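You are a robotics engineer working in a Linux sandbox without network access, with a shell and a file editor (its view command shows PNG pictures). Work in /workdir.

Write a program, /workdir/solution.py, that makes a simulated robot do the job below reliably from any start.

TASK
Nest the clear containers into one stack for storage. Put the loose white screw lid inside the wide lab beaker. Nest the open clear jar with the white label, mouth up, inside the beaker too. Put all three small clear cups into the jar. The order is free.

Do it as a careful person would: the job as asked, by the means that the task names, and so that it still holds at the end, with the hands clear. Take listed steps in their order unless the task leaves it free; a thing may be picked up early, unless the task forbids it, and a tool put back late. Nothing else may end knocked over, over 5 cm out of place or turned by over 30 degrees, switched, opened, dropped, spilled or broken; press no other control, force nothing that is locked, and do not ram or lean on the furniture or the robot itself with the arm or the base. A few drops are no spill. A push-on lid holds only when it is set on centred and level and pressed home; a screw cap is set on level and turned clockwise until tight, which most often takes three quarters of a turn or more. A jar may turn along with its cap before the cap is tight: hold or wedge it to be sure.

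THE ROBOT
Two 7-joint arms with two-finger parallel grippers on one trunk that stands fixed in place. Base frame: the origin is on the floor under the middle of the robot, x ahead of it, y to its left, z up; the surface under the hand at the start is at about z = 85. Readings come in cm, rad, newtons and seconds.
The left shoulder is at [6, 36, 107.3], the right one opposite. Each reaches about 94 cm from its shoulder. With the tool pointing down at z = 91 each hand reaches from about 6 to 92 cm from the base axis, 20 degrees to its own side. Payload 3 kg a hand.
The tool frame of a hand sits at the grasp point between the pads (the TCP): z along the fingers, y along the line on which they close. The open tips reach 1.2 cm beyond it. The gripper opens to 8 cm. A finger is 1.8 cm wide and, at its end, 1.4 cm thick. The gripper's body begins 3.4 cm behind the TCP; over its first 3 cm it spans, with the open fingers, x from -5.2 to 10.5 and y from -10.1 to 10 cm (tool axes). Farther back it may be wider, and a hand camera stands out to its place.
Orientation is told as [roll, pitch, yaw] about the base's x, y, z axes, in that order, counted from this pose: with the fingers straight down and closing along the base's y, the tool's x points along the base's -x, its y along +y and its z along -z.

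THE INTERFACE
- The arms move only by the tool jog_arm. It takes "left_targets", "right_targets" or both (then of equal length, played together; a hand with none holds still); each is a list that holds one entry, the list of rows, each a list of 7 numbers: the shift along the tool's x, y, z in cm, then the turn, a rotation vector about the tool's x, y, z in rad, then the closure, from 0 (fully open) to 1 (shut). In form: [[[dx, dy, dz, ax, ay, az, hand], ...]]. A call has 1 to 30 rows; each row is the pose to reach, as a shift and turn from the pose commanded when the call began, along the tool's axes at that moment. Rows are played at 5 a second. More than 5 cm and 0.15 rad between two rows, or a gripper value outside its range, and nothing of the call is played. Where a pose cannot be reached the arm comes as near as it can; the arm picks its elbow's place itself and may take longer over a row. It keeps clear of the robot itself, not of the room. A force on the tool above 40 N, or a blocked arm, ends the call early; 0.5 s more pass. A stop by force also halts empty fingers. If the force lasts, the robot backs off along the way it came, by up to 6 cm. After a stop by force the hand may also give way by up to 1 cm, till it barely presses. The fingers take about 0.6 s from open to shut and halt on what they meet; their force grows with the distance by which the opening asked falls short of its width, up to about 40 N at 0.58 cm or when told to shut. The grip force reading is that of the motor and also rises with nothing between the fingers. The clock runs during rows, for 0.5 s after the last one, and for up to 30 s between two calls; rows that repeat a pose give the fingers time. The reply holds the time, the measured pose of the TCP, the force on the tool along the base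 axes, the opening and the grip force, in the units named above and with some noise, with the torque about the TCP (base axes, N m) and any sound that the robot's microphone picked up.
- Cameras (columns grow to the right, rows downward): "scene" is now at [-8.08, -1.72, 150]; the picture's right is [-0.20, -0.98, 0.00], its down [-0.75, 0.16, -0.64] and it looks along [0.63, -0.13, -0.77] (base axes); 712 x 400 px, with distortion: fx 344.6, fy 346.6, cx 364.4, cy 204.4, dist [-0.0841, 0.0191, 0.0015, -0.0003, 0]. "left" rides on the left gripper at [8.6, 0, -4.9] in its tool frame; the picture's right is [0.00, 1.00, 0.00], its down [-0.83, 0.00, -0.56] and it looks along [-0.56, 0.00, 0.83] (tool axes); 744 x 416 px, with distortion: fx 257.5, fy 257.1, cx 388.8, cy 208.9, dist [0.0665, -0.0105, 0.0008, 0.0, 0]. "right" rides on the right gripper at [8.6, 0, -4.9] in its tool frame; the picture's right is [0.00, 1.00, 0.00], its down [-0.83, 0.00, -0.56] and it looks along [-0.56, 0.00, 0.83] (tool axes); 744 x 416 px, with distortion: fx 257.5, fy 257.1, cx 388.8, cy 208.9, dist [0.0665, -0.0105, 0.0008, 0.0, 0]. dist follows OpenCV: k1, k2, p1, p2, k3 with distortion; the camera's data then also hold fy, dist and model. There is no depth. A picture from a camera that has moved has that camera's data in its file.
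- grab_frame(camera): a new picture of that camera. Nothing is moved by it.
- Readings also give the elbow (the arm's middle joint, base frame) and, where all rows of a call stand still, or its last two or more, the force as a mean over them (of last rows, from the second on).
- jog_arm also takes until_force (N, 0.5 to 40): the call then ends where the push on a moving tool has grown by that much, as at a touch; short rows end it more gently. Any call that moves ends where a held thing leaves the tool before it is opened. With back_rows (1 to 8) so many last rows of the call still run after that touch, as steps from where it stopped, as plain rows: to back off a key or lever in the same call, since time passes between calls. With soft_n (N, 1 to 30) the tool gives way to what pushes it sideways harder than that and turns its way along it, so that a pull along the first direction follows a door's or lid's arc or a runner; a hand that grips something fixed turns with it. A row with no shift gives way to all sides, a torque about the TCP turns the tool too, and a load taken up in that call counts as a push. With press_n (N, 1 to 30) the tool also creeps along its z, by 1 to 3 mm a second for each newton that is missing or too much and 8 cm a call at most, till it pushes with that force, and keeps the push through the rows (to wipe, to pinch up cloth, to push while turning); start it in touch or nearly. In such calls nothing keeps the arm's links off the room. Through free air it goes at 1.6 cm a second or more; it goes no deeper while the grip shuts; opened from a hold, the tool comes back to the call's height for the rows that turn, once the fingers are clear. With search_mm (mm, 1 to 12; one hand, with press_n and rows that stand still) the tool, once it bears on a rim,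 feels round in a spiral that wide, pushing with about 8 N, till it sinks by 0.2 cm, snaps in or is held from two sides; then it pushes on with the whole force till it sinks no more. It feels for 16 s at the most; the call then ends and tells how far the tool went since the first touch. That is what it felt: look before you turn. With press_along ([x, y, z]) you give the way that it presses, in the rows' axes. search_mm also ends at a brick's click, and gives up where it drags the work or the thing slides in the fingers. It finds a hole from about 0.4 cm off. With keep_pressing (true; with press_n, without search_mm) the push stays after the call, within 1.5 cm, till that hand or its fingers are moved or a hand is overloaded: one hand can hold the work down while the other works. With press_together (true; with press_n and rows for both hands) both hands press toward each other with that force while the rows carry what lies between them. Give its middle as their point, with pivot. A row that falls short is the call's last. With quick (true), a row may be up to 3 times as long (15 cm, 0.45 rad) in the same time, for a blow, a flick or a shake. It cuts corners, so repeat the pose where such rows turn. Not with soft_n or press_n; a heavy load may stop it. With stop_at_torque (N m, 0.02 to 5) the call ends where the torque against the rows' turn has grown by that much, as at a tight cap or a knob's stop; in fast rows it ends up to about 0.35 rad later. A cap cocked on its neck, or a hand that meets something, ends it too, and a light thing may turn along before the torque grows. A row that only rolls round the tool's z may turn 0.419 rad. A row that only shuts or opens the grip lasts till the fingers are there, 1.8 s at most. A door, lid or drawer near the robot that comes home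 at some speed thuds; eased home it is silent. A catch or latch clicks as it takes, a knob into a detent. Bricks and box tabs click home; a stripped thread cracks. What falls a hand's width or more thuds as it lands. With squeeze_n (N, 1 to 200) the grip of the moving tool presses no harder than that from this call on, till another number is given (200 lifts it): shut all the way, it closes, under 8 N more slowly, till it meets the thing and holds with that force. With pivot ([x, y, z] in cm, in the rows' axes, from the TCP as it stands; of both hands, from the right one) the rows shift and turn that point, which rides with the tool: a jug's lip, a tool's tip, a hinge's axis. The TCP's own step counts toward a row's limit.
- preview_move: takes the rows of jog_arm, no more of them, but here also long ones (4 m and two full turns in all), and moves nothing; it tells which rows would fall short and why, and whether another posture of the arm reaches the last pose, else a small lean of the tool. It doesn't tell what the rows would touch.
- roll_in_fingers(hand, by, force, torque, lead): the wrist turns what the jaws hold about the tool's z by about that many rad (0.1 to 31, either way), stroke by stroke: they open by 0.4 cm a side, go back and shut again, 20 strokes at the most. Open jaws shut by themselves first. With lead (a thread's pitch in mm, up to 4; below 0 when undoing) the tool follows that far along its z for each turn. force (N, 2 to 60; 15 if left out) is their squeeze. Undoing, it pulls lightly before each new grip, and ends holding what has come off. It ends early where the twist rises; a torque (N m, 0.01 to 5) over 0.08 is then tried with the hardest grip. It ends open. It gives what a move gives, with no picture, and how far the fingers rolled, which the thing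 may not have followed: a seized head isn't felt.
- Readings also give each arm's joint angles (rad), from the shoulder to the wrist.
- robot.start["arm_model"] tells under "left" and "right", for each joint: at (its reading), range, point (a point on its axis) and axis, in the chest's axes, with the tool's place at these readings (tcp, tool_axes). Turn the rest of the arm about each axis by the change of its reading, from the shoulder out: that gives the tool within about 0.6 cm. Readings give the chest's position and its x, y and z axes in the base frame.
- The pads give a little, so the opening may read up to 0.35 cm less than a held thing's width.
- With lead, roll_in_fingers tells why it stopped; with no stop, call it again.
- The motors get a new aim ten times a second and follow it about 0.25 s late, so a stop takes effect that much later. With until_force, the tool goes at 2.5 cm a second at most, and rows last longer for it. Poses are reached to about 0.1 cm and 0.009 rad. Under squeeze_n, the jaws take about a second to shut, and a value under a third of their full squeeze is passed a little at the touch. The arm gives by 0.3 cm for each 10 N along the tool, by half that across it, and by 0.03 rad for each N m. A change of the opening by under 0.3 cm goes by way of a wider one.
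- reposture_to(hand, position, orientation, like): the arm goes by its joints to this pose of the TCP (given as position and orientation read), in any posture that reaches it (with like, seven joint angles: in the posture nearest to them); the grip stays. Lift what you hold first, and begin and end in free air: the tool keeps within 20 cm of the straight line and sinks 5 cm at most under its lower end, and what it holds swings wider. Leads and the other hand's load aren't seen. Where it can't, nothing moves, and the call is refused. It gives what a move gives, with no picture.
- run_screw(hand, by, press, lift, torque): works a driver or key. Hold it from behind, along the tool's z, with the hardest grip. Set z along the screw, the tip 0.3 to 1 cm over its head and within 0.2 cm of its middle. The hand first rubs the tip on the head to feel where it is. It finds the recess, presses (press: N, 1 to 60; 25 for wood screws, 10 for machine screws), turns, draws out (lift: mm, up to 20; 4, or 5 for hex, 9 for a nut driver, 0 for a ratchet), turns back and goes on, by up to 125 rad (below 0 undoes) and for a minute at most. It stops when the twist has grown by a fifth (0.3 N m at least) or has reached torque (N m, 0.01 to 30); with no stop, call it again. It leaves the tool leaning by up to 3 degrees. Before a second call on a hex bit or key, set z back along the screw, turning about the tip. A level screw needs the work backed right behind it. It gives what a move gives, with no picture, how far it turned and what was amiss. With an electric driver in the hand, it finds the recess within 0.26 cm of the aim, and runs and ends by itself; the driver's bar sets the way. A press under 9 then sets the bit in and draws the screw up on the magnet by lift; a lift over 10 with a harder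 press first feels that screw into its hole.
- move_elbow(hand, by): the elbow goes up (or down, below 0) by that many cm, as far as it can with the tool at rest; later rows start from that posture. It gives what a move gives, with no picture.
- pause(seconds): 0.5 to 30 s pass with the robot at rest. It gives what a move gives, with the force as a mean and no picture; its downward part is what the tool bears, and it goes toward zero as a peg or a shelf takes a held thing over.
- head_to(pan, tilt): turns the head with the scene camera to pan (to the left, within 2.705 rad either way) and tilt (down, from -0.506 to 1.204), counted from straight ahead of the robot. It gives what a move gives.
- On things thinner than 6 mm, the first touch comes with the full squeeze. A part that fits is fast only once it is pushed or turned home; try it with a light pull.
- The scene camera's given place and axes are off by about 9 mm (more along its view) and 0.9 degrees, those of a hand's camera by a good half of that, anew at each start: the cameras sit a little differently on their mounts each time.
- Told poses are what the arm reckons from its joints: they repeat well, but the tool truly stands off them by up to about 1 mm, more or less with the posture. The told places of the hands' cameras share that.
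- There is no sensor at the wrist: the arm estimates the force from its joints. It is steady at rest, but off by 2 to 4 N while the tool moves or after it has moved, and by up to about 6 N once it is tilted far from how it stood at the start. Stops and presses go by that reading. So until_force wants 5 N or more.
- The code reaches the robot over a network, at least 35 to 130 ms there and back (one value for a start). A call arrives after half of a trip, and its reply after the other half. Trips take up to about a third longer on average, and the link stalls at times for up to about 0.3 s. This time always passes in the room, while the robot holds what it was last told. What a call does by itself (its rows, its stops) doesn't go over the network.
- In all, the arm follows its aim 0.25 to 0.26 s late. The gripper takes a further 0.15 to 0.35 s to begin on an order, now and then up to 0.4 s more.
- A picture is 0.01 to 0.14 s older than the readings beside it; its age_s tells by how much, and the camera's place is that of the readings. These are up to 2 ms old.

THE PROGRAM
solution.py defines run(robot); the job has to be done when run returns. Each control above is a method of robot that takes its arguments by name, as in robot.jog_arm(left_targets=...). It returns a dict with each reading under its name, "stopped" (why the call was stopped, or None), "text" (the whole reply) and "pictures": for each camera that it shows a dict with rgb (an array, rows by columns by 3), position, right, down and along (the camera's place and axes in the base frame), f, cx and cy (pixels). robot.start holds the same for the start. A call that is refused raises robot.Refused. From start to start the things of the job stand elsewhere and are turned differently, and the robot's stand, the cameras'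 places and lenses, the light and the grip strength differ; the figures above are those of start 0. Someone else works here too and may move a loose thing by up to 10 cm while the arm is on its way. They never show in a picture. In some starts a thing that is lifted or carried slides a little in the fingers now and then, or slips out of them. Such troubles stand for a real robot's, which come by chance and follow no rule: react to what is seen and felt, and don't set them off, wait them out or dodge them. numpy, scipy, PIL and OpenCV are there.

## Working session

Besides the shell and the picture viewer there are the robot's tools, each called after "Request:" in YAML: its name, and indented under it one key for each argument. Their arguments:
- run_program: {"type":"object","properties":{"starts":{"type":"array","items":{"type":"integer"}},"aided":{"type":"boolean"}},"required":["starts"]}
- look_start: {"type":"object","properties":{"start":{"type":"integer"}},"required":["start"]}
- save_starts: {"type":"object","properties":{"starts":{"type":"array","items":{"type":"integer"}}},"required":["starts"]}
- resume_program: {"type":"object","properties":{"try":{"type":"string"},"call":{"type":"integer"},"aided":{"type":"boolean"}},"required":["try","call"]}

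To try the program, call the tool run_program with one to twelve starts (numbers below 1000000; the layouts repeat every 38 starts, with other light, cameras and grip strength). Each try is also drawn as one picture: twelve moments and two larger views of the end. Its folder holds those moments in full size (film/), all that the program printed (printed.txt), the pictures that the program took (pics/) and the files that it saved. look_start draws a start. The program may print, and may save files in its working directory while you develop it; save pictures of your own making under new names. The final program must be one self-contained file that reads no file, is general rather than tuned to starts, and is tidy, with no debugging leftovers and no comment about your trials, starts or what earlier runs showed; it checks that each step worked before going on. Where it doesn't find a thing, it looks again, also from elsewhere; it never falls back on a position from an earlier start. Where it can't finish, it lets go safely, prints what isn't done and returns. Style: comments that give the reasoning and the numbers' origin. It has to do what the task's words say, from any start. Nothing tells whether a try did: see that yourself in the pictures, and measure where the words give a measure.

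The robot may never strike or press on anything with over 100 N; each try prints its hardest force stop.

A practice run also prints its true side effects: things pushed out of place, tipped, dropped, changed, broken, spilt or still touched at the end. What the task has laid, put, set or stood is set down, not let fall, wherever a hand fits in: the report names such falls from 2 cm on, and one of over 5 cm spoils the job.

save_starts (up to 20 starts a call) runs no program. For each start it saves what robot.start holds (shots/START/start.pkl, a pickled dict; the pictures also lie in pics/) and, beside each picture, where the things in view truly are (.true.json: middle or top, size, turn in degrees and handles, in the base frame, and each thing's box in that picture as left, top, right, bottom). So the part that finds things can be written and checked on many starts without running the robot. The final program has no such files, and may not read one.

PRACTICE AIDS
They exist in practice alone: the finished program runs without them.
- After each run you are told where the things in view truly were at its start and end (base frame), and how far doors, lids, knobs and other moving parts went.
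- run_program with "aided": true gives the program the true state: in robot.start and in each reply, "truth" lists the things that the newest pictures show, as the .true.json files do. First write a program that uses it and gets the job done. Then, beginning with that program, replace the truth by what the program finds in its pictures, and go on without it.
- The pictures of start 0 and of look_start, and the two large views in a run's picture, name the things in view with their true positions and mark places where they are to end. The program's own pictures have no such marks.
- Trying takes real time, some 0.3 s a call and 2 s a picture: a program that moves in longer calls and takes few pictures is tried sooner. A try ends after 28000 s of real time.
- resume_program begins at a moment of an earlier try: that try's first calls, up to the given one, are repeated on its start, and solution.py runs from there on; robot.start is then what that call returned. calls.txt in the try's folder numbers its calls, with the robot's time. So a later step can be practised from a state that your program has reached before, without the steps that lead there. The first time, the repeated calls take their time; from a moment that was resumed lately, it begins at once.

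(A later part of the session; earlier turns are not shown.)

```bash
cd /workdir; cat src/g_job.py
```

```text
# ---------------------------------------------------------------- the job

SEARCHED = (52, 100), (-45, 42)  # the part of the bench that the hands can reach
# Places of the left TCP to look from (x, y, z, spin, lean toward x and y), mirrored for the right one.
# They are 25 cm over the bench and short of its back half, where the tall things stand.
LOOKOUTS = [(58, 30, 115, -15, 0, 0), (57, -10, 115, -10, 0, -10), (60, 8, 112, 10, 5, 0), (72, 22, 116, -90, 15, 8),
            (76, 27, 114, -165, 30, 0), (74, 2, 114, -195, 30, -12), (60, 4, 116, -180, 30, 0)]

# A cup's rim is as wide over its corners (4.0) as the jar's neck inside (3.98), so a cup let go upright
# jams there. It slips through when the jar leans toward one of its flats, the cup leans half as far,
# and one of the cup's corners points down the slope.
JAR_LEAN, CUP_LEAN = deg(13), deg(6.7)
SIDE_GRIP = tool_axes(0, (deg(80), 0))  # the left hand holds the jar from the front, its camera below the edge
SIDE_GRIP_ENTRY = (47.0, 0.0, 110.0)    # where it turns that way, off the bench
OVER_THE_NECK = tool_axes(np.pi)        # the right hand there, with its camera away from the left hand
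SIDE_GRIP_HEIGHT, WORK_DEPTH = 5.5, 4.3  # up the jar, and from the edge so that the camera's stalk clears it


class Job:
    def __init__(self, robot):
        self.left, self.right = self.arms = Arm(robot, "left"), Arm(robot, "right")
        self.bench = self.lid = self.beaker = self.jar = None
        self.cups = []          # those that are not yet in the jar
        self.nested = 0         # how many have been let go in the jar
        self.seated = 0         # how many of those have been felt to sit right
        self.work_places = []   # where the jar could be held for the cups, the best first
        self.squared = None     # where the jar was stood with two flats facing left and right
        self.side_grip = None   # the left TCP's place while it holds the upright jar
        self.jar_lean = 0.0
        self.surveys = 0

    # ---- looking

    def things(self, *but):
        return [thing for thing in (self.lid, self.beaker, self.jar, *self.cups) if thing and thing not in but]

    def room(self, *but, jar_held_at=None):
        """All obstacles but the given things, with the left hand where it holds the jar or is going to."""
        things, left_hand = self.things(*but), np.empty((0, 3))
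        if self.side_grip is not None:
            left_hand = self.left.position + self.left.body() @ self.left.axes.T
        elif jar_held_at is not None:
            things, left_hand = things + [Thing(JAR, jar_held_at)], self.left_hand_at(jar_held_at)
        return Room(self.bench, things, left_hand)

    def room_round(self, thing):
        """The obstacles to taking a thing. The jar's neck stands clear of the beaker, if narrowly."""
        return self.room(thing, self.beaker) if thing is self.jar and self.jar_is_in else self.room(thing)

    def park(self, arm):
        """Up, and back to the arm's own side, off the bench."""
        if apart(arm.position, arm.home) > 1:
            if self.bench and arm.position[0] > self.bench.front - 10 and arm.position[2] < 110:
                self.travel(arm, arm.home - 8 * UP, DOWN)
            arm.go_home()

    def take_stock(self):
        """Look over the whole bench with both hands and work out how things stand."""
        nudge = np.append(2.5 * heading(2.4 * self.surveys), 0) * (self.surveys > 0)  # each time from elsewhere
        self.surveys += 1
        views = {arm: [] for arm in self.arms}
        for arm in self.arms:
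            self.park(arm)
        for arm in self.arms:
            arm.open(8.0)
            for x, y, z, spin, lean_x, lean_y in LOOKOUTS:
                arm.move(nudge + [x, arm.sign * y, z], tool_axes(arm.sign * deg(spin), deg([lean_x, arm.sign * lean_y])))
                views[arm].append(arm.look())
            self.park(arm)
            learn_mat(arm.camera, views[arm])
        every = views[self.left] + views[self.right]
        if self.bench is None:
            landmarks = [search_roughly(every, shape, *SEARCHED) for shape in (LID, BEAKER, JAR)]
            for arm in self.arms:
                calibrate(arm.camera, views[arm], landmarks)
            self.find_things(every)
            # From afar a shift of the camera looks much like a turn; close views tell them apart.
            for arm in self.arms:
                landmark = self.lid or self.jar
                calibrate(arm.camera, self.look_round(arm, landmark.top), [landmark])
                self.park(arm)
        for guess in self.find_things(every):
            if len(self.cups) + self.seated < 3 and self.stands_alone(guess):
                self.cups += self.inspect(guess)
                self.bench = Bench(every, self.things())
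        self.nested = min(self.nested, 3 - len(self.cups))
        self.seated = min(self.seated, self.nested)

    def find_things(self, views):
        """Note all that is plain to see, and return the guesses at cups that need a closer look."""
        self.lid = self.beaker = self.jar = None
        self.cups = []
        self.beaker = self.convinced(search(views, BEAKER, *SEARCHED)[0])
        self.jar = self.convinced(*search(views, JAR, *SEARCHED),
                                  *search(views, JAR, *around(self.beaker.centre, 1), z=self.jar_in_beaker.centre[2]))
        if not self.jar_is_in:
            self.lid = self.convinced(*search(views, LID, *SEARCHED),
                                      *search(views, LID, *around(self.beaker.centre, 1), z=BENCH + 1.15))
        guesses = sorted((search_any_way_up(views, CUP, *around(cup.centre, 1.6))
                          for cup in search(views, CUP, *SEARCHED, most=9) if self.stands_alone(cup)),
                         key=lambda cup: -cup.score)
        self.cups = [cup for cup in guesses if cup.upright and cup.score > 1.2 * CUP.convincing][:3]
        self.bench = Bench(views, self.things())
        # The foot of a bottle can pass for a cup, but it is tall. Near the edges no height can be told.
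        return [cup for cup in guesses if cup not in self.cups and self.bench.inside(cup.centre) > 0
                and (self.bench.inside(cup.centre) < 6 or self.bench.height(cup.centre) < BENCH + 14)][:4]

    def inspect(self, guess):
        """How a cup lies or stands at about this place, from close by; as a list of one or none."""
        arm = self.left if guess.centre[1] > 0 else self.right
        views = self.look_round(arm, guess.centre + 2 * UP)
        self.park(arm)
        seen = [search_any_way_up(views, CUP, *around(guess.centre, 3.0))] if len(views) > 1 else []
        return [cup for cup in seen if cup.score > (1.0 if cup.upright else 1.2) * CUP.convincing]

    def look_round(self, arm, point, spins=(180, 90, 0, -90), nearest=5.0):
        """Views of a point from several sides, each from as close and as steeply as the hand can get."""
        room, views = self.room(), []
        arm.open(8.0)
        for spin in spins:
            for lean, distance in itertools.product(deg([0, 18, 32]), np.arange(nearest, 18, 1.5)):
                axes = tool_axes(deg(spin) * -arm.sign, lean * unit((point - arm.shoulder)[:2]))
                place = point - distance * axes[:, 2]
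                if (arm.reaches(place, axes) and arm.clearance(room, place, axes, arm.body()) > 1.6
                        and (not lean or arm.could_move(place, axes))):
                    self.travel(arm, place, axes, room)
                    views.append(arm.look())
                    break
        return views

    @staticmethod
    def convinced(*candidates):
        best = max(candidates, key=lambda thing: thing.score)
        if best.score < best.shape.convincing:
            raise Trouble(f"the {best.shape.name} is not to be seen")
        return best

    def stands_alone(self, thing, *but):
        return all(apart(thing.centre, other.centre) > other.shape.top_radius + 1 for other in self.things(*but))

    def find_again(self, arm, thing):
        """Bring a thing's place up to date from close by, and return by how far it was off.

        Someone may have moved it by 10 cm, so if it is not at its place, look wider from higher up.
        """
        for rise, reach, most in ((0, 1.5, 1), (8, 11.0, 4)):
            arm.shift(rise * UP)
            for seen in search([arm.look()], thing.shape, *around(thing.centre, reach), most,
                               thing.centre[2], thing.axis):
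                if seen.score > thing.shape.convincing and self.stands_alone(seen, thing, self.lid):
                    off, thing.centre = apart(seen.centre, thing.centre), seen.centre
                    return off
        raise Trouble(f"the {thing.shape.name} is no longer where it was")

    @property
    def jar_in_beaker(self):
        """The jar as it is to end: on the lid, which lies on the beaker's 0.4 cm floor."""
        return Thing(JAR, np.append(self.beaker.centre[:2], BENCH + 0.4 + LID.height + JAR.height / 2))

    @property
    def jar_is_in(self):
        return self.jar is not None and apart(self.jar.centre, self.beaker.centre) < 1.2

    @property
    def lid_is_in(self):
        """Under the jar the lid is hidden, but the jar was then found at the height that the lid gives it."""
        return self.jar_is_in or (self.lid is not None and apart(self.lid.centre, self.beaker.centre) < 1.5)

    # ---- moving things

    def travel(self, arm, position, axes, room=None):
        # No hand could get a cup out of the beaker again.
        pitfalls = [self.beaker.centre] if arm.grip and arm.grip.thing.shape is CUP else []
        route = plan_route(arm, (np.array(position, float), axes), room or self.room(), pitfalls)
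        if route is None:
            raise Trouble(f"no clear way for the {arm.side} hand")
        for place, turned in route:
            if np.linalg.norm(place - arm.aim[0]) + np.abs(turned - arm.aim[1]).max() > 0.01:
                arm.raise_elbow()
                arm.move(place, turned, step=3.0 if arm.grip else 4.5)
                self.check_load(arm)

    @staticmethod
    def check_load(arm):
        if arm.grip and abs(arm.width - arm.grip.hold.width) > 0.4:
            raise Trouble(f"the {arm.grip.thing.shape.name} slipped in the fingers")

    def take(self, thing, plan, on_flats=False):
        """Pick a thing up by the grip that plan() gives for where it then is. Returns the grip, or None."""
        for _ in range(4):
            grip = plan()
            if not grip:
                return None
            arm = grip.arm
            arm.open(8.0)
            self.travel(arm, grip.position + (grip.hold.bite + 4.0) * UP, grip.axes)
            if self.find_again(arm, thing) < 0.6:
                break
            self.park(arm)
        else:
            raise Trouble(f"the {thing.shape.name} does not stay put")
        arm.open(grip.opening)
        above = grip.hold.bite + 0.7
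        arm.move_exactly(grip.position + above * UP)
        if arm.feel(-above * UP, force=8.0, step=0.5):
            arm.shift(3 * UP)
            raise Trouble(f"the fingers met something on their way down to the {thing.shape.name}")
        if on_flats:
            self.turn_to_flats(grip)
        arm.move_exactly(grip.position, grip.axes)
        if abs(arm.shut(grip.hold.squeeze) - grip.hold.width) > 0.35:
            arm.open(grip.opening)
            arm.shift(above * UP)
            raise Trouble(f"the fingers missed the {thing.shape.name}")
        arm.grip, grip.aside = grip, (grip.position - arm.position) @ arm.axes[:, 0]
        arm.shift(0.8 * UP, step=0.5)
        self.check_load(arm)
        return grip

    def turn_to_flats(self, grip):
        """Spin the hand till its pads face two flats. These don't show in pictures, but the width
        that a light grip reads is least there, and 4 % more over the corners."""
        arm, period = grip.arm, 2 * np.pi / grip.hold.flats
        spins, widths = np.array([-1, 0, 1]) * period / 3, []
        for spin in spins:
            arm.move(arm.aim[0], turn(spin * UP) @ grip.axes)
            widths.append(arm.shut(5.0))
            arm.open(grip.hold.width + 0.8)
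        tries = np.linspace(-period / 2, period / 2, 73)
        expected = grip.hold.width * np.cos(period / 2 - np.abs(wrap(spins - tries[:, None], period)))
        grip.axes = turn(tries[np.var(expected - widths, axis=1).argmin()] * UP) @ grip.axes

    def set_down(self, put):
        """Lower what the hand holds till it stands, let go and draw back."""
        arm, thing = put.arm, put.arm.grip.thing
        height = arm.position[2] - put.position[2]
        arm.move_exactly(put.position + height * UP)
        arm.feel(-(height + 0.3) * UP)
        if arm.position[2] - put.position[2] > 1.5:
            arm.shift(1.5 * UP)
            raise Trouble(f"the {thing.shape.name} met something before it stood")
        arm.open(put.opening)
        thing.centre, thing.axis = put.thing.centre.copy(), put.thing.axis.copy()
        arm.shift((put.hold.bite + 3.0) * UP, step=2.0)

    def bring(self, grip, goal, every=1):
        """Carry what the hand holds to a free place on the bench."""
        room = self.room(grip.thing)
        put = replace(grip, thing=goal).best_spin(room, every=every)
        if not put:
            raise Trouble(f"no room to set the {goal.shape.name} down")
        self.travel(grip.arm, put.position + 1.6 * UP, put.axes, room)
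        self.set_down(put)

    def relocate(self, thing, goals, holds):
        """Move a thing, with either hand, to one of some free places."""
        self.clear_hands()
        chosen = []

        def plan():
            pick, goal = plan_carry(thing, goals(), self.arms, holds, self.room_round(thing), self.room(thing))
            chosen.append(goal)
            return pick

        grip = self.take(thing, plan)
        if grip:
            self.bring(grip, chosen[-1])
            self.park(grip.arm)
        return grip is not None

    def take_to_beaker(self, thing, hold, end_height):
        """Pick a thing up and hold it over the beaker. Returns the grip where it is to be let go."""
        def goal():
            return Thing(thing.shape, np.append(self.beaker.centre[:2], end_height))

        def rooms():
            return self.room(thing), self.room(thing, self.beaker)

        self.clear_hands()
        grip = self.take(thing, lambda: plan_carry(thing, [goal()], self.arms, [hold], *rooms())[0])
        if grip is None:
            raise Trouble(f"no hand can bring the {thing.shape.name} to the beaker")
        for _ in range(3):
            room, room_at_goal = rooms()
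            put = replace(grip, thing=goal()).best_spin(room_at_goal)
            if not put:
                break
            rise = BENCH + BEAKER.height + 2.0 + thing.shape.height / 2 - end_height
            self.travel(grip.arm, put.position + rise * UP, put.axes, room)
            if self.find_again(grip.arm, self.beaker) < 0.6:
< truncated lines 291-338 >
...can get at the cups that are left")
        elif self.hold_jar(JAR_LEAN if self.nested < 2 else 0.0):
            mouth = self.measure_mouth()
            grip = self.take(best.thing, lambda: plan(best.thing), on_flats=True)
            if grip:
                self.drop_in(grip, mouth)

    def grip_on_flats(self, thing, hold, room):
        """The right hand straight down, with room to feel round for the flats."""
        swing = int(np.ceil(np.pi / hold.flats / SPIN_STEP - 0.01))
        return Grip(self.right, thing, hold, 0.0).best_spin(room, swing)

    def awkward_cups(self, jar_place):
        """Those that the right hand could not take beside the held jar, even with the other cups gone."""
        room = self.room(self.jar, *self.cups, jar_held_at=jar_place)
        return [cup for cup in self.cups if not self.grip_on_flats(cup, CUP_HOLD, room)]

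    def make_handy(self, cup):
        """Stand a cup in an open place. If it has fallen and no hand can right it in one go, lay it there first."""
        def on_its_side():
            # A cup on its head can be tipped by 72 degrees before the hand meets the bench; it falls the rest.
            axes = [axis for angle in deg([90, 135, 180, 225, 270])
                    for axis in (CUP.lying(angle), np.append(np.sin(deg(72)) * heading(angle), -np.cos(deg(72))))]
            return [Thing(CUP, np.append(place.centre[:2], CUP.resting(axis)), axis)
                    for place in self.cup_places(cup)[:3] for axis in axes]

        if self.relocate(cup, lambda: self.cup_places(cup), [CUP_HOLD]):
            return True
        if cup.upright or not self.relocate(cup, on_its_side, [CUP_HOLD]):
            return False
        seen = self.inspect(cup)
        self.cups.remove(cup)
        self.cups += seen
        return True

    @staticmethod
    def left_hand_at(spot):
        """Points of the left hand as it comes to hold and to lean the jar there."""
        points = np.append(spot[:2], BENCH + SIDE_GRIP_HEIGHT) + hand_points(8.0) @ SIDE_GRIP.T
        foot = np.append(spot[:2], BENCH)
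        return np.vstack([points, foot + (points - foot) @ leaning((0, JAR_LEAN)).T])

    def choose_work_places(self):
        """Places along the front edge where the left hand can hold the jar, the right one can get above it,
        and few cups have to be moved for that."""
        room = self.room(self.jar)
        rated = []
        for y in np.arange(-22.0, 7.0, 2.0):
            place = np.array([self.bench.front + WORK_DEPTH, y, BENCH + JAR.height / 2])
            mouth = place + JAR.height / 2 * UP
            clear = min(room.distance(self.left_hand_at(place)).min(), room.distance(place - 3 * UP) - JAR.top_radius - 1)
            if clear > ENOUGH and self.room_to_rub(room, mouth, -1) and self.right.reaches(mouth + 10 * UP, DOWN):
                rated.append((min(clear, 3.0) - 0.04 * abs(y + 6) - len(self.awkward_cups(place)), Thing(JAR, place)))
        self.work_places = [place for _, place in sorted(rated, key=lambda entry: -entry[0])[:3]]

    @property
    def work_place(self):
        """Where the jar is held, or is going to be."""
        if self.squared is not None:
            return self.squared
        return next((place.centre for place in self.work_places), None)

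    def cup_places(self, cup):
        """Open places, 5 cm apart, where the right hand can take a cup from straight above; the best first."""
        room = self.room(cup, jar_held_at=self.work_place)
        places = grid((self.bench.front + 4, self.bench.front + 20), (self.bench.right + 5, 16), 1.0,
                      BENCH + CUP.height / 2).reshape(-1, 3)
        places = places[room.distance(places) > 4.5]
        rating = np.minimum(room.distance(places), 9.0) - 0.03 * apart(places, cup.centre)
        goals = []
        for place in places[np.argsort(-rating)]:
            if len(goals) < 10 and all(apart(place, goal.centre) > 5 for goal in goals):
                if self.grip_on_flats(Thing(CUP, place), CUP_HOLD, room).merit > 1.0:
                    goals.append(Thing(CUP, place))
        return goals

    def square_jar(self):
        """Stand the jar at the front edge with two flats facing left and right."""
        holds = [JAR_NECK] if self.nested == 3 or self.jar_is_in else [JAR_BODY, JAR_NECK]

        def plan():
            room = self.room_round(self.jar)
            return next(filter(None, (self.grip_on_flats(self.jar, hold, room) for hold in holds)), None)

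        self.clear_hands()
        grip = self.take(self.jar, plan, on_flats=True) if self.work_places else None
        if grip:
            self.bring(grip, self.work_places[0], every=round(2 * np.pi / grip.hold.flats / SPIN_STEP))
            views = self.look_round(self.right, self.jar.top) + self.look_round(self.right, self.jar.top, (0, 180), 12)
            calibrate(self.right.camera, views, [self.jar])  # now also from as close as it has to work
            self.jar = self.convinced(*search(views, JAR, *around(self.jar.centre, 1.5)))
            self.squared = self.jar.centre.copy()
        # Out of the right hand's reach from straight above, it is first brought nearer, or a cup out of its way.
        elif not (self.relocate(self.jar, lambda: self.work_places, holds)
                  or any(self.make_handy(cup) for cup in sorted(self.cups, key=lambda cup: apart(cup.centre, self.jar.centre)))):
            raise Trouble("the jar can't be brought to the front edge")

    def hold_jar(self, lean):
        """Have the left hand hold the jar at this lean. False if the jar has been moved meanwhile."""
        arm = self.left
        if self.side_grip is None:
            self.clear_hands()
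            place = self.side_grip = np.append(self.jar.centre[:2], BENCH + SIDE_GRIP_HEIGHT)
            arm.open(8.0)
            arm.move(SIDE_GRIP_ENTRY, SIDE_GRIP)
            arm.move(place + [-11, 0, 2])
            arm.move_exactly(place + [-4.5, 0, 0.8])
            self.right.open(8.0)
            self.travel(self.right, self.jar.top + [2, -6, 10], tool_axes(deg(90)))
            if self.find_again(self.right, self.jar) > 0.5:
                self.clear_hands()
                return False
            self.squared, place = self.jar.centre.copy(), np.append(self.jar.centre[:2], place[2])
            if arm.feel(place - arm.position, force=8.0, step=0.5):
                raise Trouble("the left hand met something on its way to the jar")
            arm.move_exactly(place)
            if abs(arm.shut(25.0) - JAR_BODY.width) > 0.35:
                raise Trouble("the left hand missed the jar")
            self.side_grip = arm.aim[0]
        elif lean != self.jar_lean:
            self.travel(self.right, self.jar.top + 10 * UP, tool_axes(deg(90)))
        self.lean_jar(lean)
        return True

    def lean_jar(self, lean):
        """Tip the jar about the right edge of its foot, which stays on the bench."""
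        if lean != self.jar_lean:
            edge = np.append(self.squared[:2] - [0, JAR.foot_radius], BENCH)
            tips = [leaning((0, angle)) for angle in np.linspace(self.jar_lean, lean, 6)[1:]]
            self.jar_lean = lean
            self.jar.centre, self.jar.axis = edge + tips[-1] @ (self.squared - edge), tips[-1] @ UP
            why = self.left.play([(edge + tip @ (self.side_grip - edge), tip @ SIDE_GRIP) for tip in tips])
            if why:
                raise Trouble(f"the left hand stopped: {why}")

    def clear_hands(self):
        """Stand the jar up and let it go, and park both hands."""
        if self.side_grip is not None:
            self.park(self.right)
            self.lean_jar(0.0)
            self.left.open(8.0)
            place, self.side_grip = self.side_grip, None
            self.left.move(place + [-11, 0, 2], step=2.0)
            self.left.move(SIDE_GRIP_ENTRY)
        for arm in self.arms:
            self.park(arm)

    def measure_mouth(self):
        """Where the middle of the held jar's mouth is, from its collar as seen from two sides."""
        views = self.look_round(self.right, self.jar.top, (180, 90, -90))
        if refine(views, self.jar, np.eye(3), 0.3).score < 1.5 * JAR.convincing:  # the hand may be shading it
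            views += self.look_round(self.right, self.jar.top, (180, 90, -90), 12)
        seen = self.convinced(refine(views, self.jar, np.eye(3), 0.3))
        self.jar.centre = seen.centre
        return seen.top

    def drop_in(self, grip, mouth):
        """Lower the held cup into the jar's neck as far as the fingers can follow, and let it go."""
        arm, cup = self.right, grip.thing
        lean = CUP_LEAN if self.jar_lean else 0.0
        spin = deg(18)  # half a flat round from the pads there is a corner

        def pose(height, lean):
            axes = tool_axes(spin, (0, lean))
            return mouth - axes @ [grip.aside, 0, height], axes

        # At 4.7 cm the cup's foot is 1 cm above the mouth; at 1.7 the finger tips are 0.5 cm above it.
        above, inside = pose(4.7, (lean + self.jar_lean) / 2), pose(1.7, lean)
        try:
            self.travel(arm, above[0] + UP, above[1], self.room(cup))
            arm.move_exactly(*above)
            self.check_load(arm)
            if not arm.feel(inside[0] - above[0], inside[1], step=0.4):
                arm.move_exactly(*inside)
            self.check_load(arm)
        finally:
            # A cup that slips out here may have fallen in. It counts till a look finds it elsewhere.
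            self.nested += bool(apart(arm.position, mouth) < 3)
        arm.open(5.2)
        self.cups.remove(cup)
        arm.move(*pose(5.0, lean), step=2.0)

    def seat_top_cup(self):
        """A cup may hang in the neck, or perch on the rim of the one below. Feel for that and put it right."""
        mouth = self.measure_mouth()
        if self.nested == 3:
            self.press_home(mouth)
        else:
            # The cup below lies toward the right, where the jar leaned, so the first strokes go that way.
            strokes = [(-1, 0, 30), (-1, -30, 0), (-1, 60, -60), (1, 0, 0), (1, 45, -45), (-1, 15, -15)]
            while self.cup_in_neck(mouth):
                if not strokes:
                    raise Trouble("a cup sticks in the jar's neck")
                side, *angles = strokes.pop(0)
                for angle in deg(angles):
                    self.rub_down(mouth, side, angle)
        self.seated = self.nested

    def finger_into_neck(self, mouth, side, opening, out, depth):
        """Put one finger in, its pad facing left (side 1) or right and so far out from the middle.
        The other one stays outside. False if something is in the way."""
        arm = self.right
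        place = mouth + [0, side * (opening / 2 + out), 1.2 - depth]
        self.travel(arm, place + (depth + 2.5) * UP, OVER_THE_NECK)
        arm.open(opening)
        arm.move_exactly(place + (depth + 0.6) * UP)
        return not arm.feel(-(depth + 0.6) * UP, step=0.5)

    def cup_in_neck(self, mouth):
        """Pinch the neck's wall above the collar: that reads 0.48 cm alone, and 0.9 with a cup's wall."""
        arm = self.right
        found = not self.finger_into_neck(mouth, -1, 1.8, 1.1, 1.0) or arm.shut(5.0) > 0.68
        arm.open(1.8)
        arm.shift(3 * UP)
        return found

    @staticmethod
    def room_to_rub(room, mouth, side):
        """Whether the hand is clear at the end of a stroke."""
        return room.clearance(mouth + [0, side * 4.7, -1.3], OVER_THE_NECK, hand_points(6.0)) > 0.5

    def rub_down(self, mouth, side, angle):
        """Press the cup against the neck, lift it off its perch so that its foot swings over, and draw it down."""
        arm = self.right
        if not self.room_to_rub(Room(self.bench, self.things(self.jar), np.empty((0, 3))), mouth, side):
            return
        if self.finger_into_neck(mouth, side, 6.0, 0.7, 1.3):
            middle = arm.aim[0]
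            arm.shift(np.array([np.sin(angle), side * np.cos(angle), 0]), step=0.4)  # 0.4 cm past contact: 5 N
            arm.shift(0.35 * UP, step=0.2)
            arm.feel(-1.5 * UP, force=10.0)
            arm.move(np.append(middle[:2], arm.position[2] + 0.1))
        arm.shift(4 * UP, step=1.5)

    def press_home(self, mouth):
        """The third cup ends in the neck. Press on its rim till the three are nested tight."""
        arm = self.right
        self.travel(arm, mouth + 6.0 * UP, OVER_THE_NECK)
        arm.open(2.6)  # the tips then span the rim without entering the cup
        arm.move_exactly(mouth + 5.0 * UP)
        arm.feel(-3.5 * UP)
        place, axes = arm.aim
        circling = [(place + np.append(0.06 * heading(step * np.pi / 2), 0), axes) for step in range(30)]
        arm.play(circling, press_n=14.0)
        proud = arm.position[2] - 1.2 - mouth[2]
        arm.shift(4 * UP, step=1.0)
        arm.aim = arm.position, arm.aim[1]
        if proud > 1.7:
            raise Trouble(f"the last cup stands {proud:.1f} cm out of the jar")

    # ---- all together

    def undone(self):
        if self.beaker is None or self.jar is None:
            return ["all of it: the things were not found"]
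        return ["the lid is not in the beaker"] * (not self.lid_is_in) \
            + [f"only {self.seated} of the 3 cups sit in the jar"] * (self.seated < 3) \
            + ["the jar is not in the beaker"] * (not self.jar_is_in)

    def work(self):
        if not self.lid_is_in:
            self.lid_into_beaker()
        self.cups_into_jar()
        if not self.jar_is_in:
            self.jar_into_beaker()

    def let_go(self):
        """Set back what a hand holds, which may have slid 2 cm down in the fingers, and clear the hands."""
        for arm in self.arms:
            if arm.grip:
                arm.play([arm.aim] * 12)  # fingers that have lost their load take 2 s to close
            if arm.grip and arm.width > 2.5:
                grip, arm.grip = arm.grip, replace(arm.grip, hold=replace(arm.grip.hold, width=arm.width))
                arm.shift(2 * UP)
                self.travel(arm, grip.position + 4 * UP, grip.axes, self.room(grip.thing))
                arm.feel(-4.3 * UP)
                arm.open(grip.opening)
                arm.shift((grip.hold.bite + 3.0) * UP, step=2.0)
            arm.grip = None
        self.clear_hands()


def run(robot):
    job, troubles = Job(robot), []
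    for _ in range(12):
        try:
            job.let_go()
            if troubles and troubles.count(troubles[-1]) > 3:
                break
            job.take_stock()
            if not job.undone():
                print("Done.")
                return
            job.work()
        except (Trouble, robot.Refused) as trouble:
            troubles.append(str(trouble))
            print("Looking again:", trouble)
    with contextlib.suppress(Trouble, robot.Refused):
        job.let_go()
    print("Not done:", "; ".join(job.undone()) or "the last check")
```

```bash
cd /workdir; sed -n 286,342p src/g_job.py; cat src/f_plan.py
```

```text
            if not put:
                break
            rise = BENCH + BEAKER.height + 2.0 + thing.shape.height / 2 - end_height
            self.travel(grip.arm, put.position + rise * UP, put.axes, room)
            if self.find_again(grip.arm, self.beaker) < 0.6:
                return replace(put, thing=goal())
        raise Trouble(f"the {thing.shape.name} can't be brought over the beaker")

    # ---- the three parts of the job

    def lid_into_beaker(self):
        # Lid and fingers together are 8 cm wide and the beaker is 6.7 inside, so the lid goes only as deep
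        # as the finger tips allow, 0.25 cm short of the rim, and sinks the rest flat like a piston.
        put = self.take_to_beaker(self.lid, LID_HOLD, BENCH + BEAKER.height + 0.25 + LID_HOLD.bite - LID.height / 2)
        arm = put.arm
        arm.move_exactly(put.position + 1.5 * UP)
        arm.feel(-1.5 * UP)
        arm.open(8.0)
        arm.shift(5 * UP)
        self.lid = self.convinced(*search([arm.look()], LID, *around(self.beaker.centre, 1), z=BENCH + 1.15))

    def jar_into_beaker(self):
        self.set_down(self.take_to_beaker(self.jar, JAR_NECK, self.jar_in_beaker.centre[2]))

    def cups_into_jar(self):
        for _ in range(30):
            if self.seated == 3:
                return
            if self.seated == self.nested and not self.cups:
                raise Trouble("not all cups are to be seen")
            if self.side_grip is None:
                if self.squared is None or apart(self.squared, self.jar.centre) > 0.5:
                    self.squared = None
                    self.choose_work_places()
                # While both hands are free, bring over the cups that the right one could not take later.
                if any(self.make_handy(cup) for cup in self.awkward_cups(self.work_place)):
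                    continue
            if self.squared is None:
                self.square_jar()
            elif self.seated == self.nested:
                self.next_cup_into_jar()
            elif self.hold_jar(0.0):
                self.seat_top_cup()
        raise Trouble("the cups don't get into the jar")

    def next_cup_into_jar(self):
        def plan(cup):
            return self.grip_on_flats(cup, CUP_HOLD, self.room(cup, jar_held_at=self.squared))

        best = max(map(plan, self.cups), key=lambda grip: grip.merit)
        if not best:
            if not any(self.make_handy(cup) for cup in self.cups):
                raise Trouble("no hand can get at the cups that are left")
        elif self.hold_jar(JAR_LEAN if self.nested < 2 else 0.0):
            mouth = self.measure_mouth()
            grip = self.take(best.thing, lambda: plan(best.thing), on_flats=True)
            if grip:
# ---------------------------------------------------------------- choosing grips

@dataclass(frozen=True)
class Hold:
    """One way to hold a thing."""
    bite: float          # how far the finger tips reach below its top
    width: float         # what the gripper reads there, within 0.35 cm
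    squeeze: float       # N
    flats: int = 0       # the wall is a polygon with so many flats


LID_HOLD = Hold(1.15, 5.12, 15)
CUP_HOLD = Hold(1.5, 3.7, 15, 10)
JAR_BODY = Hold(3.6, 5.45, 20, 12)   # the surest hold, as deep as the gripper's body allows
JAR_NECK = Hold(1.0, 4.55, 25, 12)   # in the beaker the jar's mouth ends only 1.2 cm above the rim

SPIN_STEP = deg(6)  # divides the 36 degrees between a cup's flats and the 30 between the jar's
SPINS = turn(np.arange(60)[:, None] * SPIN_STEP * UP)
# Small tilts add reach. The larger ones take a thing that lies on its side or stands on its head.
TILTS = np.unique(deg(np.outer([0, 10, 17, 22, 27, 33, 42, 60, 82, 105, 153, 160], [1, -1])))
ENOUGH, PLENTY = 0.8, 2.2  # clearance of the hand: the least to go by, and where more is no better


@dataclass
class Grip:
    """A pose of a hand on a thing. tilt is the angle between the fingers and the thing's axis."""
    arm: Arm
    thing: Thing
    hold: Hold
    tilt: float
    axes: np.ndarray = None
    merit: float = -np.inf
    aside: float = 0.0  # how far along the tool's x the thing sits off the TCP

    def __bool__(self):
        return bool(self.merit > -np.inf)

    @property
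    def opening(self):
        return self.hold.width + 1.8

    @property
    def level(self):
        """Of the TCP above the thing's centre. The tips are 1.2 cm beyond it and 0.9 cm to each side."""
        return self.thing.shape.height / 2 - self.hold.bite + 1.2 * np.cos(self.tilt) + 0.9 * abs(np.sin(self.tilt))

    @property
    def position(self):
        return self.thing.centre + self.level * self.thing.axis

    def load(self):
        """Points of the thing in the tool frame."""
        shape, axis = self.thing.shape, tool_axes(0, (self.tilt, 0)).T @ UP
        return np.vstack([spokes(axis, 16) * shape.top_radius + (z - self.level) * axis
                          for z in np.linspace(-shape.height / 2, shape.height / 2, 6)])

    def best_spin(self, room, swing=0, every=1):
        """This grip at its best spin about the thing's axis, taking every so many steps,
        and with room to swing by so many steps each way."""
        axis = self.thing.axis
        frame = leaning(-np.arccos(np.clip(axis[2], -1, 1)) * heading(np.arctan2(axis[1], axis[0])))
        axes = frame @ SPINS @ tool_axes(0, (self.tilt, 0))
        # The fingers point downward and close level; the hand also has to come from and leave upward.
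        fit = ((axes[:, 2, 2] < -0.5) & (np.abs(axes[:, 2, 1]) < 0.07)
               & self.arm.reaches(self.position, axes) & self.arm.reaches(self.position + 12 * UP, axes))
        merit = np.full(len(axes), -np.inf)
        if fit.any():
            body = hand_points(self.opening + 0.4)
            merit[fit] = np.minimum(self.arm.clearance(room, self.position, axes[fit], body), PLENTY)
        merit = ndimage.minimum_filter1d(merit, 2 * swing + 1, mode="wrap")
        merit[(merit < ENOUGH) | (np.arange(len(axes)) % every > 0)] = -np.inf
        # Other things being equal: the camera toward the robot, and the hand upright.
        merit -= 0.1 * np.abs(spin_and_lean(axes)[0]) + 1.5 * np.arccos(np.clip(-axes[:, 2, 2], -1, 1))
        return replace(self, axes=axes[merit.argmax()], merit=merit.max())


def plan_route(arm, goal, room, pitfalls):
    """Stops on a way up, across and down to a pose, or None.

    A load goes low, so that it would not fall far if it slipped, and keeps off the bench's edges and the
    pitfalls. An empty hand keeps above beaker and jar, wherever they may have been moved to.
    """
    start, body = arm.aim, arm.body()
    ends, length = np.array([start[0], goal[0]]), apart(start[0], goal[0])
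    if arm.grip:  # what is held by its top goes high enough to fall clear of the fingers
        wanted = arm.grip.position[2] + (3.0 if arm.grip.hold.bite < 2 else 1.6)
    else:
        wanted = ends[:, 2].min() if length < 3 else max(ends[:, 2].min(), 102.0)
    halfway = arm.line(start, goal, coarse=0.1)
    place, turned = halfway[len(halfway) // 2]
    detours = [(0, []), (10, [(np.array([room.bench.front - 8, pose[0][1]]), pose[1]) for pose in (start, goal)])]
    detours += [(2 + far / 3, [(place[:2] + far * heading(angle), turned)])
                for far in (7, 14) for angle in deg(np.arange(0, 360, 60))]
    heights = [*np.arange(ends[:, 2].min(), 125, 1.5), ends[:, 2].max(), max(wanted, ends[:, 2].min())]
    best, least = None, np.inf
    for cost, via, z in sorted(((cost + abs(z - wanted), via, z) for cost, via in detours for z in heights),
                               key=lambda option: option[0]):
        if cost >= least:
            break
        stops = [(np.append(place[:2], z), turned) for place, turned in (start, *via, goal)]
        poses = [pose for a, b in zip(stops, stops[1:]) for pose in [a] + arm.line(a, b, coarse=0.4)]
        places, turns = (np.array(part) for part in zip(*poses))
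        between = places[apart(places[:, None], ends).min(axis=1) > 3]
        if arm.grip and ((room.bench.inside(between) < 2).any() or any((apart(between, pit) < 6).any() for pit in pitfalls)):
            cost += 25
        if cost < least and arm.reaches(places, turns, margin=0.3).all():
            clear = arm.clearance(room, places, turns, body).min()
            cost += 15 * max(1.6 - clear, 0)
            if clear > 0.3 and cost < least:
                best, least = stops + [goal], cost
    return best


def plan_carry(thing, goals, arms, holds, room, room_at_goal=None):
    """The best grip that can both take a thing and set it down as one of the goals, and that goal."""
    options = []
    for arm, (rank, hold), tilt in itertools.product(arms, enumerate(holds), TILTS):
        pick = Grip(arm, thing, hold, tilt).best_spin(room)
        if pick:
            for goal in goals:
                put = replace(pick, thing=goal).best_spin(room_at_goal or room)
                options.append((pick.merit + put.merit - rank, pick, put))
    for merit, pick, put in sorted(options, key=lambda option: -option[0])[:12]:
        if merit > -np.inf and all(grip.arm.could_move(grip.position, grip.axes) for grip in (pick, put)):
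            return pick, put.thing
    return None, None
```

```bash
cd /workdir; cat src/a_head.py src/d_bench.py src/e_arm.py
```

```text
"""Nest the clear containers: lid into the beaker, three cups into the jar, jar into the beaker.

Lengths are in cm and angles in rad, in the base frame unless said otherwise.
"""
import contextlib
import itertools
from dataclasses import dataclass, field, replace
from functools import cached_property

import cv2
import numpy as np
from scipy import ndimage, optimize
from scipy.spatial.transform import Rotation

BENCH = 85.0                                  # height of the bench top, from the task
UP = np.array([0.0, 0.0, 1.0])
DOWN = np.diag([-1.0, 1.0, -1.0])             # tool axes at orientation zero, from the task
deg = np.radians


class Trouble(Exception):
    """A step did not work out; a fresh look and another try may help."""


# ---------------------------------------------------------------- geometry

def turn(vector):
    return Rotation.from_rotvec(vector).as_matrix()


def unit(vector):
    return vector / np.linalg.norm(vector, axis=-1, keepdims=True)


def wrap(angle, period=2 * np.pi):
    return (angle + period / 2) % period - period / 2


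def heading(angle):
    return np.stack([np.cos(angle), np.sin(angle)], -1)


def apart(a, b):
    """Distance over the bench, without the height."""
    return np.linalg.norm(np.asarray(a)[..., :2] - np.asarray(b)[..., :2], axis=-1)


def grid(xs, ys, step, z):
    """A table of points over the given ranges; the first index runs along x."""
    x, y = np.meshgrid(*(np.arange(low, high + step / 2, step) for low, high in (xs, ys)), indexing="ij")
    return np.stack([x, y, np.full_like(x, z)], -1)


def leaning(lean):
    """The turn that swings 'straight down' toward lean (x, y) by the length of lean."""
    return turn(np.asarray(lean) @ [[0.0, -1.0, 0.0], [1.0, 0.0, 0.0]])


def tool_axes(spin=0.0, lean=(0.0, 0.0)):
    """Fingers down, spun about the vertical, then leaned."""
    return leaning(lean) @ turn(spin * UP) @ DOWN


def spin_and_lean(axes):
    """The inverse of tool_axes; also for a stack of axes."""
    fingers = axes[..., 2]
    toward = np.arctan2(fingers[..., 1], fingers[..., 0])
    lean = np.arccos(np.clip(-fingers[..., 2], -1, 1))[..., None] * heading(toward)
    closing = (np.swapaxes(leaning(lean), -1, -2) @ axes)[..., 1]
    return np.arctan2(-closing[..., 0], closing[..., 1]), lean


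# ---------------------------------------------------------------- what is in the way

class Bench:
    """How high things stand on the bench, apart from the things of the job.

    Wherever a camera sees the mat, all along that ray is air. What no ray has passed counts as solid.
    """
    XS, YS, STEP, CEILING = (30, 112), (-62, 62), 0.5, 122.0
    BORDER = 0.8  # the white strip between the mat and the bench's edge

    def __init__(self, views, things):
        self.cells = grid(self.XS, self.YS, self.STEP, BENCH)
        levels = BENCH + np.concatenate([np.arange(0, 16), np.arange(16, 36, 2)])
        lowest = []
        for view in views:
            air = np.array([view.read(view.bare, self.cells + (z - BENCH) * UP) > 0.99 for z in levels])
            lowest.append(np.where(air.any(axis=0), levels[air.argmax(axis=0)], self.CEILING))
        self.heights = np.sort(lowest, axis=0)[1]  # two views have to agree: glass can mirror the mat
        self.front = self.edge(views, 0, grid((45, 75), (-25, 30), 0.1, BENCH)[:, ::10])
        self.right = self.edge(views, 1, grid((self.front + 2, self.front + 25), (-55, -15), 0.1, BENCH)[::10])
        self.heights[(self.cells[..., 0] < self.front + 2) | (self.cells[..., 1] < self.right + 2)] = BENCH
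        for thing in things:
            self.heights[thing.distance(self.cells, flat=True) < 1.2] = BENCH
        # A flat top keeps a roof over it that no ray passes. So a low thing that is 5 cm broad, such as
        # the sponge, is taken to be as high as its lowest quarter.
        low = (self.heights > BENCH) & (self.heights < BENCH + 12)
        blobs = ndimage.label(low)[0]
        for number in np.unique(blobs[ndimage.binary_erosion(low, np.ones((10, 10)))]):
            blob = blobs == number
            self.heights[blob] = np.minimum(self.heights[blob], np.percentile(self.heights[blob], 25))
        # Rays slip past the top of thin things such as the nozzle tips, which stand 3 cm high.
        self.heights[self.heights > BENCH] = np.maximum(self.heights[self.heights > BENCH], BENCH + 3.0)

    def edge(self, views, way, points):
        """Where the bench begins along x (way 0) or y (way 1)."""
        mat = np.nansum([view.read(view.bare, points) for view in views], axis=0) > 1.5
        first = np.take_along_axis(points[..., way], np.expand_dims(mat.argmax(axis=way), way), way).ravel()
        return float(np.median(first[mat.any(axis=way)])) - self.BORDER

    def inside(self, points):
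        """How far points are from the nearer edge; below 0 off the bench."""
        return np.minimum(points[..., 0] - self.front, points[..., 1] - self.right)

    def height(self, point):
        """The typical height within 1 cm of a point."""
        return np.median(self.heights[apart(self.cells, point) < 1.0])

    def index(self, points):
        """Indices along x, y and z of the cells that hold points."""
        cell = np.rint((points - [self.XS[0], self.YS[0], BENCH]) / self.STEP).astype(np.int32)
        tops = *self.heights.shape, int((self.CEILING + 6 - BENCH) / self.STEP)
        return tuple(np.clip(cell[..., i], 0, tops[i] - 1) for i in range(3))


class Room:
    """Distances to all that a hand must not touch: the bench, what stands on it, and the other hand."""

    def __init__(self, bench, things, other_hand):
        self.bench = bench
        heights = bench.heights.copy()
        for thing in things:
            top = max(thing.top[2], thing.centre[2] + thing.shape.top_radius * (not thing.upright))
            under = thing.distance(bench.cells, flat=True) < 0.25
            heights[under] = np.maximum(heights[under], top)
        levels = np.arange(BENCH, bench.CEILING + 6, bench.STEP)
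        solid = levels < np.where(heights > BENCH, heights + 0.25, 0)[..., None]
        solid[bench.index(other_hand[other_hand[:, 2] < bench.CEILING - 8])] = True
        self.field = ndimage.distance_transform_edt(~solid, sampling=bench.STEP).astype(np.float32)

    def distance(self, points):
        return self.field[self.bench.index(points)] + np.maximum(points[..., 2] - self.bench.CEILING - 6, 0)

    def clearance(self, positions, axes, body):
        """For each pose, the least distance of a body's points. The flat bench may come 0.6 cm nearer."""
        points = np.asarray(positions)[..., None, :] + body @ np.swapaxes(axes, -1, -2)
        off_bench = np.maximum(points[..., 2] - BENCH + 0.6, -self.bench.inside(points))
        return np.minimum(self.distance(points), off_bench).min(axis=-1)


def box(xs, ys, zs):
    """Points over the faces of a box, 1 cm apart at most."""
    lines = [np.linspace(low, high, int(np.ceil(abs(high - low))) + 1) for low, high in (xs, ys, zs)]
    points = np.stack(np.meshgrid(*lines, indexing="ij"), -1)
    face = np.ones(points.shape[:3], bool)
    face[1:-1, 1:-1, 1:-1] = False
    return points[face]


def hand_points(opening):
    """The hand in its tool frame: sizes from the task, and from the other hand's pictures of it."""
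    finger = np.vstack([box((-0.9, 0.9), (0, 1.4), (-1.2, 1.2)), box((-1.2, 1.2), (0, 2.8), (-3.4, -1.2))])
    finger = finger + [0, opening / 2, 0]
    wrist = np.vstack([spokes(UP, 24) * 5.5 - z * UP for z in np.arange(10, 26, 1.5)])
    return np.vstack([finger, finger * [1, -1, 1], wrist,
                      box((-2.6, 2.6), (-10.1, 10.1), (-10, -3.4)),   # the gripper's body
                      box((-5.2, -2.6), (-2.2, 2.2), (-10, -4.7)),    # a box on its back
                      box((2.6, 10.5), (-1.6, 1.6), (-9, -4.5))])     # the camera on its stalk


# ---------------------------------------------------------------- one arm

class Arm:
    """Absolute moves, grips and pictures for one arm, on top of the relative rows of jog_arm."""

    def __init__(self, robot, side):
        self.robot, self.side = robot, side
        self.sign = 1 if side == "left" else -1
        self.shoulder = np.array([6.0, 36.0 * self.sign, 107.3])
        self.home = np.array([45.0, 38.0 * self.sign, 120.0])
        self.camera = Camera()
        self.closure = 0.0
        self.grip = None  # the Grip by which it holds something
        self.read(robot.start)
        self.aim = self.position, self.axes

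    def read(self, reply):
        self.position = np.array(reply[self.side + "_position"])
        self.axes = Rotation.from_euler("xyz", reply[self.side + "_orientation"]).as_matrix() @ DOWN
        self.width = reply[self.side + "_grip_width"]
        self.force = np.array(reply[self.side + "_wrist_force"])
        self.elbow = np.array(reply[self.side + "_elbow"])

    def body(self):
        """Points of the hand and of what it holds, in the tool frame."""
        return np.vstack([hand_points(self.width)] + ([self.grip.load()] if self.grip else []))

    def wrist_turn(self, spin, position):
        """How far the last joint is from the middle of its range, which lies 45 degrees off the arm's line."""
        way = position - self.shoulder
        return wrap(spin - np.arctan2(way[..., 1], way[..., 0]) + self.sign * deg(45))

    def wrist(self, position, axes):
        """From the arm's model: the wrist sits 20.7 cm behind the TCP and 8.8 cm toward the shoulder."""
        fingers = axes[..., 2]
        way = self.shoulder - position
        return position - 20.7 * fingers + 8.8 * unit(way - (way * fingers).sum(axis=-1, keepdims=True) * fingers)

    def reaches(self, position, axes, margin=1.0):
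        """The wrist gets 71.9 cm from the shoulder, and the last joint turns 164 degrees each way."""
        stretch = np.linalg.norm(self.wrist(position, axes) - self.shoulder, axis=-1)
        turned = np.abs(self.wrist_turn(spin_and_lean(axes)[0], position))
        return (stretch < 71.9 - 0.8 * margin) & (turned < deg(164 - 14 * margin))

    def clearance(self, room, position, axes, body):
        """Of the hand's body and of the forearm, 13 cm thick, which at its lowest points at the shoulder."""
        wrist = self.wrist(position, axes)[..., None, :]
        forearm = wrist + np.arange(0, 25, 3)[:, None] * unit(self.shoulder - wrist)
        return np.minimum(room.clearance(position, axes, body), room.distance(forearm).min(axis=-1) - 6.5)

    def swivel(self):
        """The angle by which the elbow is swung out of the upright plane through shoulder and wrist."""
        along = unit(self.wrist(self.position, self.axes) - self.shoulder)
        aside = unit(np.cross(UP, along))
        return np.arctan2((self.elbow - self.shoulder) @ aside, (self.elbow - self.shoulder) @ np.cross(along, aside))

    def raise_elbow(self):
        """Near its limits the arm swings the elbow aside and leaves it there, short of reach and close to the wall."""
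        if abs(self.swivel()) > deg(20):
            with contextlib.suppress(self.robot.Refused):
                self.read(self.robot.move_elbow(hand=self.side, by=30.0))

    def go_home(self):
        """From free air to the arm's place off the bench, and into the same posture each time."""
        self.try_move(self.home, DOWN)
        if abs(self.swivel()) > deg(8) or np.linalg.norm(self.position - self.home) > 1:
            self.read(self.robot.reposture_to(hand=self.side, position=self.home.tolist(), orientation=[0.0, 0.0, 0.0],
                                              like=[0.0, -0.5, 0.0, 2.3, 0.0, 1.4, 0.0]))  # elbow up, no twists
            self.aim = self.home, DOWN

    def rows(self, poses):
        origin, base = self.aim
        return {self.side + "_targets": [[[*(base.T @ (position - origin)).tolist(),
                                           *Rotation.from_matrix(base.T @ axes).as_rotvec().tolist(), self.closure]
                                          for position, axes in poses]]}

    def could_move(self, position, axes):
        """Whether the robot's own preview gets there from where the arm is, by way of 10 cm above."""
        poses = self.line(self.aim, (position + 10 * UP, axes), coarse=4.0) + [(position, axes)]
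        return self.side + " hand would fall short" not in self.robot.preview_move(**self.rows(poses))["text"]

    def play(self, poses, **options):
        """Run through (position, axes) poses. Returns why it ended early, or None."""
        for first in range(0, len(poses), 30):
            batch = poses[first:first + 30]
            reply = self.robot.jog_arm(**self.rows(batch), **options)
            self.read(reply)
            self.aim = batch[-1]
            # Rows count from the commanded pose, which falls back to the measured one at any stop.
            why = reply["stopped"]
            if not why and self.side + " hand out of reach" in reply["text"]:
                why = "out of reach"
            if why or "press_n" in options:
                self.aim = self.position, self.axes
                return why
        return None

    def line(self, start, end, step=4.0, coarse=1.0):
        """Poses along a straight line; spin and lean change evenly, so the wrist never winds the wrong way."""
        (spin, lean), (end_spin, end_lean) = spin_and_lean(start[1]), spin_and_lean(end[1])
        wound = self.wrist_turn(end_spin, end[0]) - self.wrist_turn(spin, start[0])
        swing = wound + wrap(end_spin - spin - wound)
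        angle = abs(swing) + np.linalg.norm(end_lean - lean)
        count = int(np.ceil(max(np.linalg.norm(end[0] - start[0]) / step, angle / 0.14, 1) / coarse))
        return [(start[0] + part * (end[0] - start[0]), tool_axes(spin + part * swing, lean + part * (end_lean - lean)))
                for part in np.arange(1, count + 1) / count]

    def try_move(self, position, axes=None, step=4.0, **options):
        goal = np.array(position, float), self.aim[1] if axes is None else axes
        return self.play(self.line(self.aim, goal, step), **options)

    def move(self, position, axes=None, step=4.0, **options):
        why = self.try_move(position, axes, step, **options)
        if why:
            raise Trouble(f"the {self.side} hand stopped: {why}")

    def move_exactly(self, position, axes=None, step=4.0):
        """Move, then take out the tenth of a cm or so by which the joints fall short."""
        self.move(position, axes, step)
        for _ in range(4):
            miss = position - self.position
            if np.abs(miss).max() < 0.06:
                break
            self.move(self.aim[0] + 0.6 * miss)

    def shift(self, by, step=4.0):
        self.move(self.aim[0] + by, step=step)

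    def feel(self, by, axes=None, force=6.0, step=0.3):
        """Shift slowly till something is touched; the force reading wanders by 4 N. True at a touch."""
        why = self.try_move(self.aim[0] + by, axes, step, until_force=force)
        if why and ("reach" in why or "left the tool" in why):
            raise Trouble(f"the {self.side} hand stopped: {why}")
        return bool(why)

    def open(self, width):
        self.closure, self.grip = 1.0 - width / 8.0, None
        for _ in range(3):  # a call may end early when the fingers part from what they held
            if not self.play([self.aim] * 3) and abs(self.width - width) < 0.4:
                return

    def shut(self, squeeze):
        self.closure = 1.0
        for _ in range(3):
            if not self.play([self.aim] * 3, squeeze_n=squeeze):
                break
        return self.width

    def look(self):
        self.play([self.aim])  # the arm follows 0.25 s late and the picture is up to 0.14 s old
        picture = self.robot.grab_frame(camera=self.side)["pictures"][self.side]
        return View(picture, self.camera, self.position, self.axes, self.width)
```

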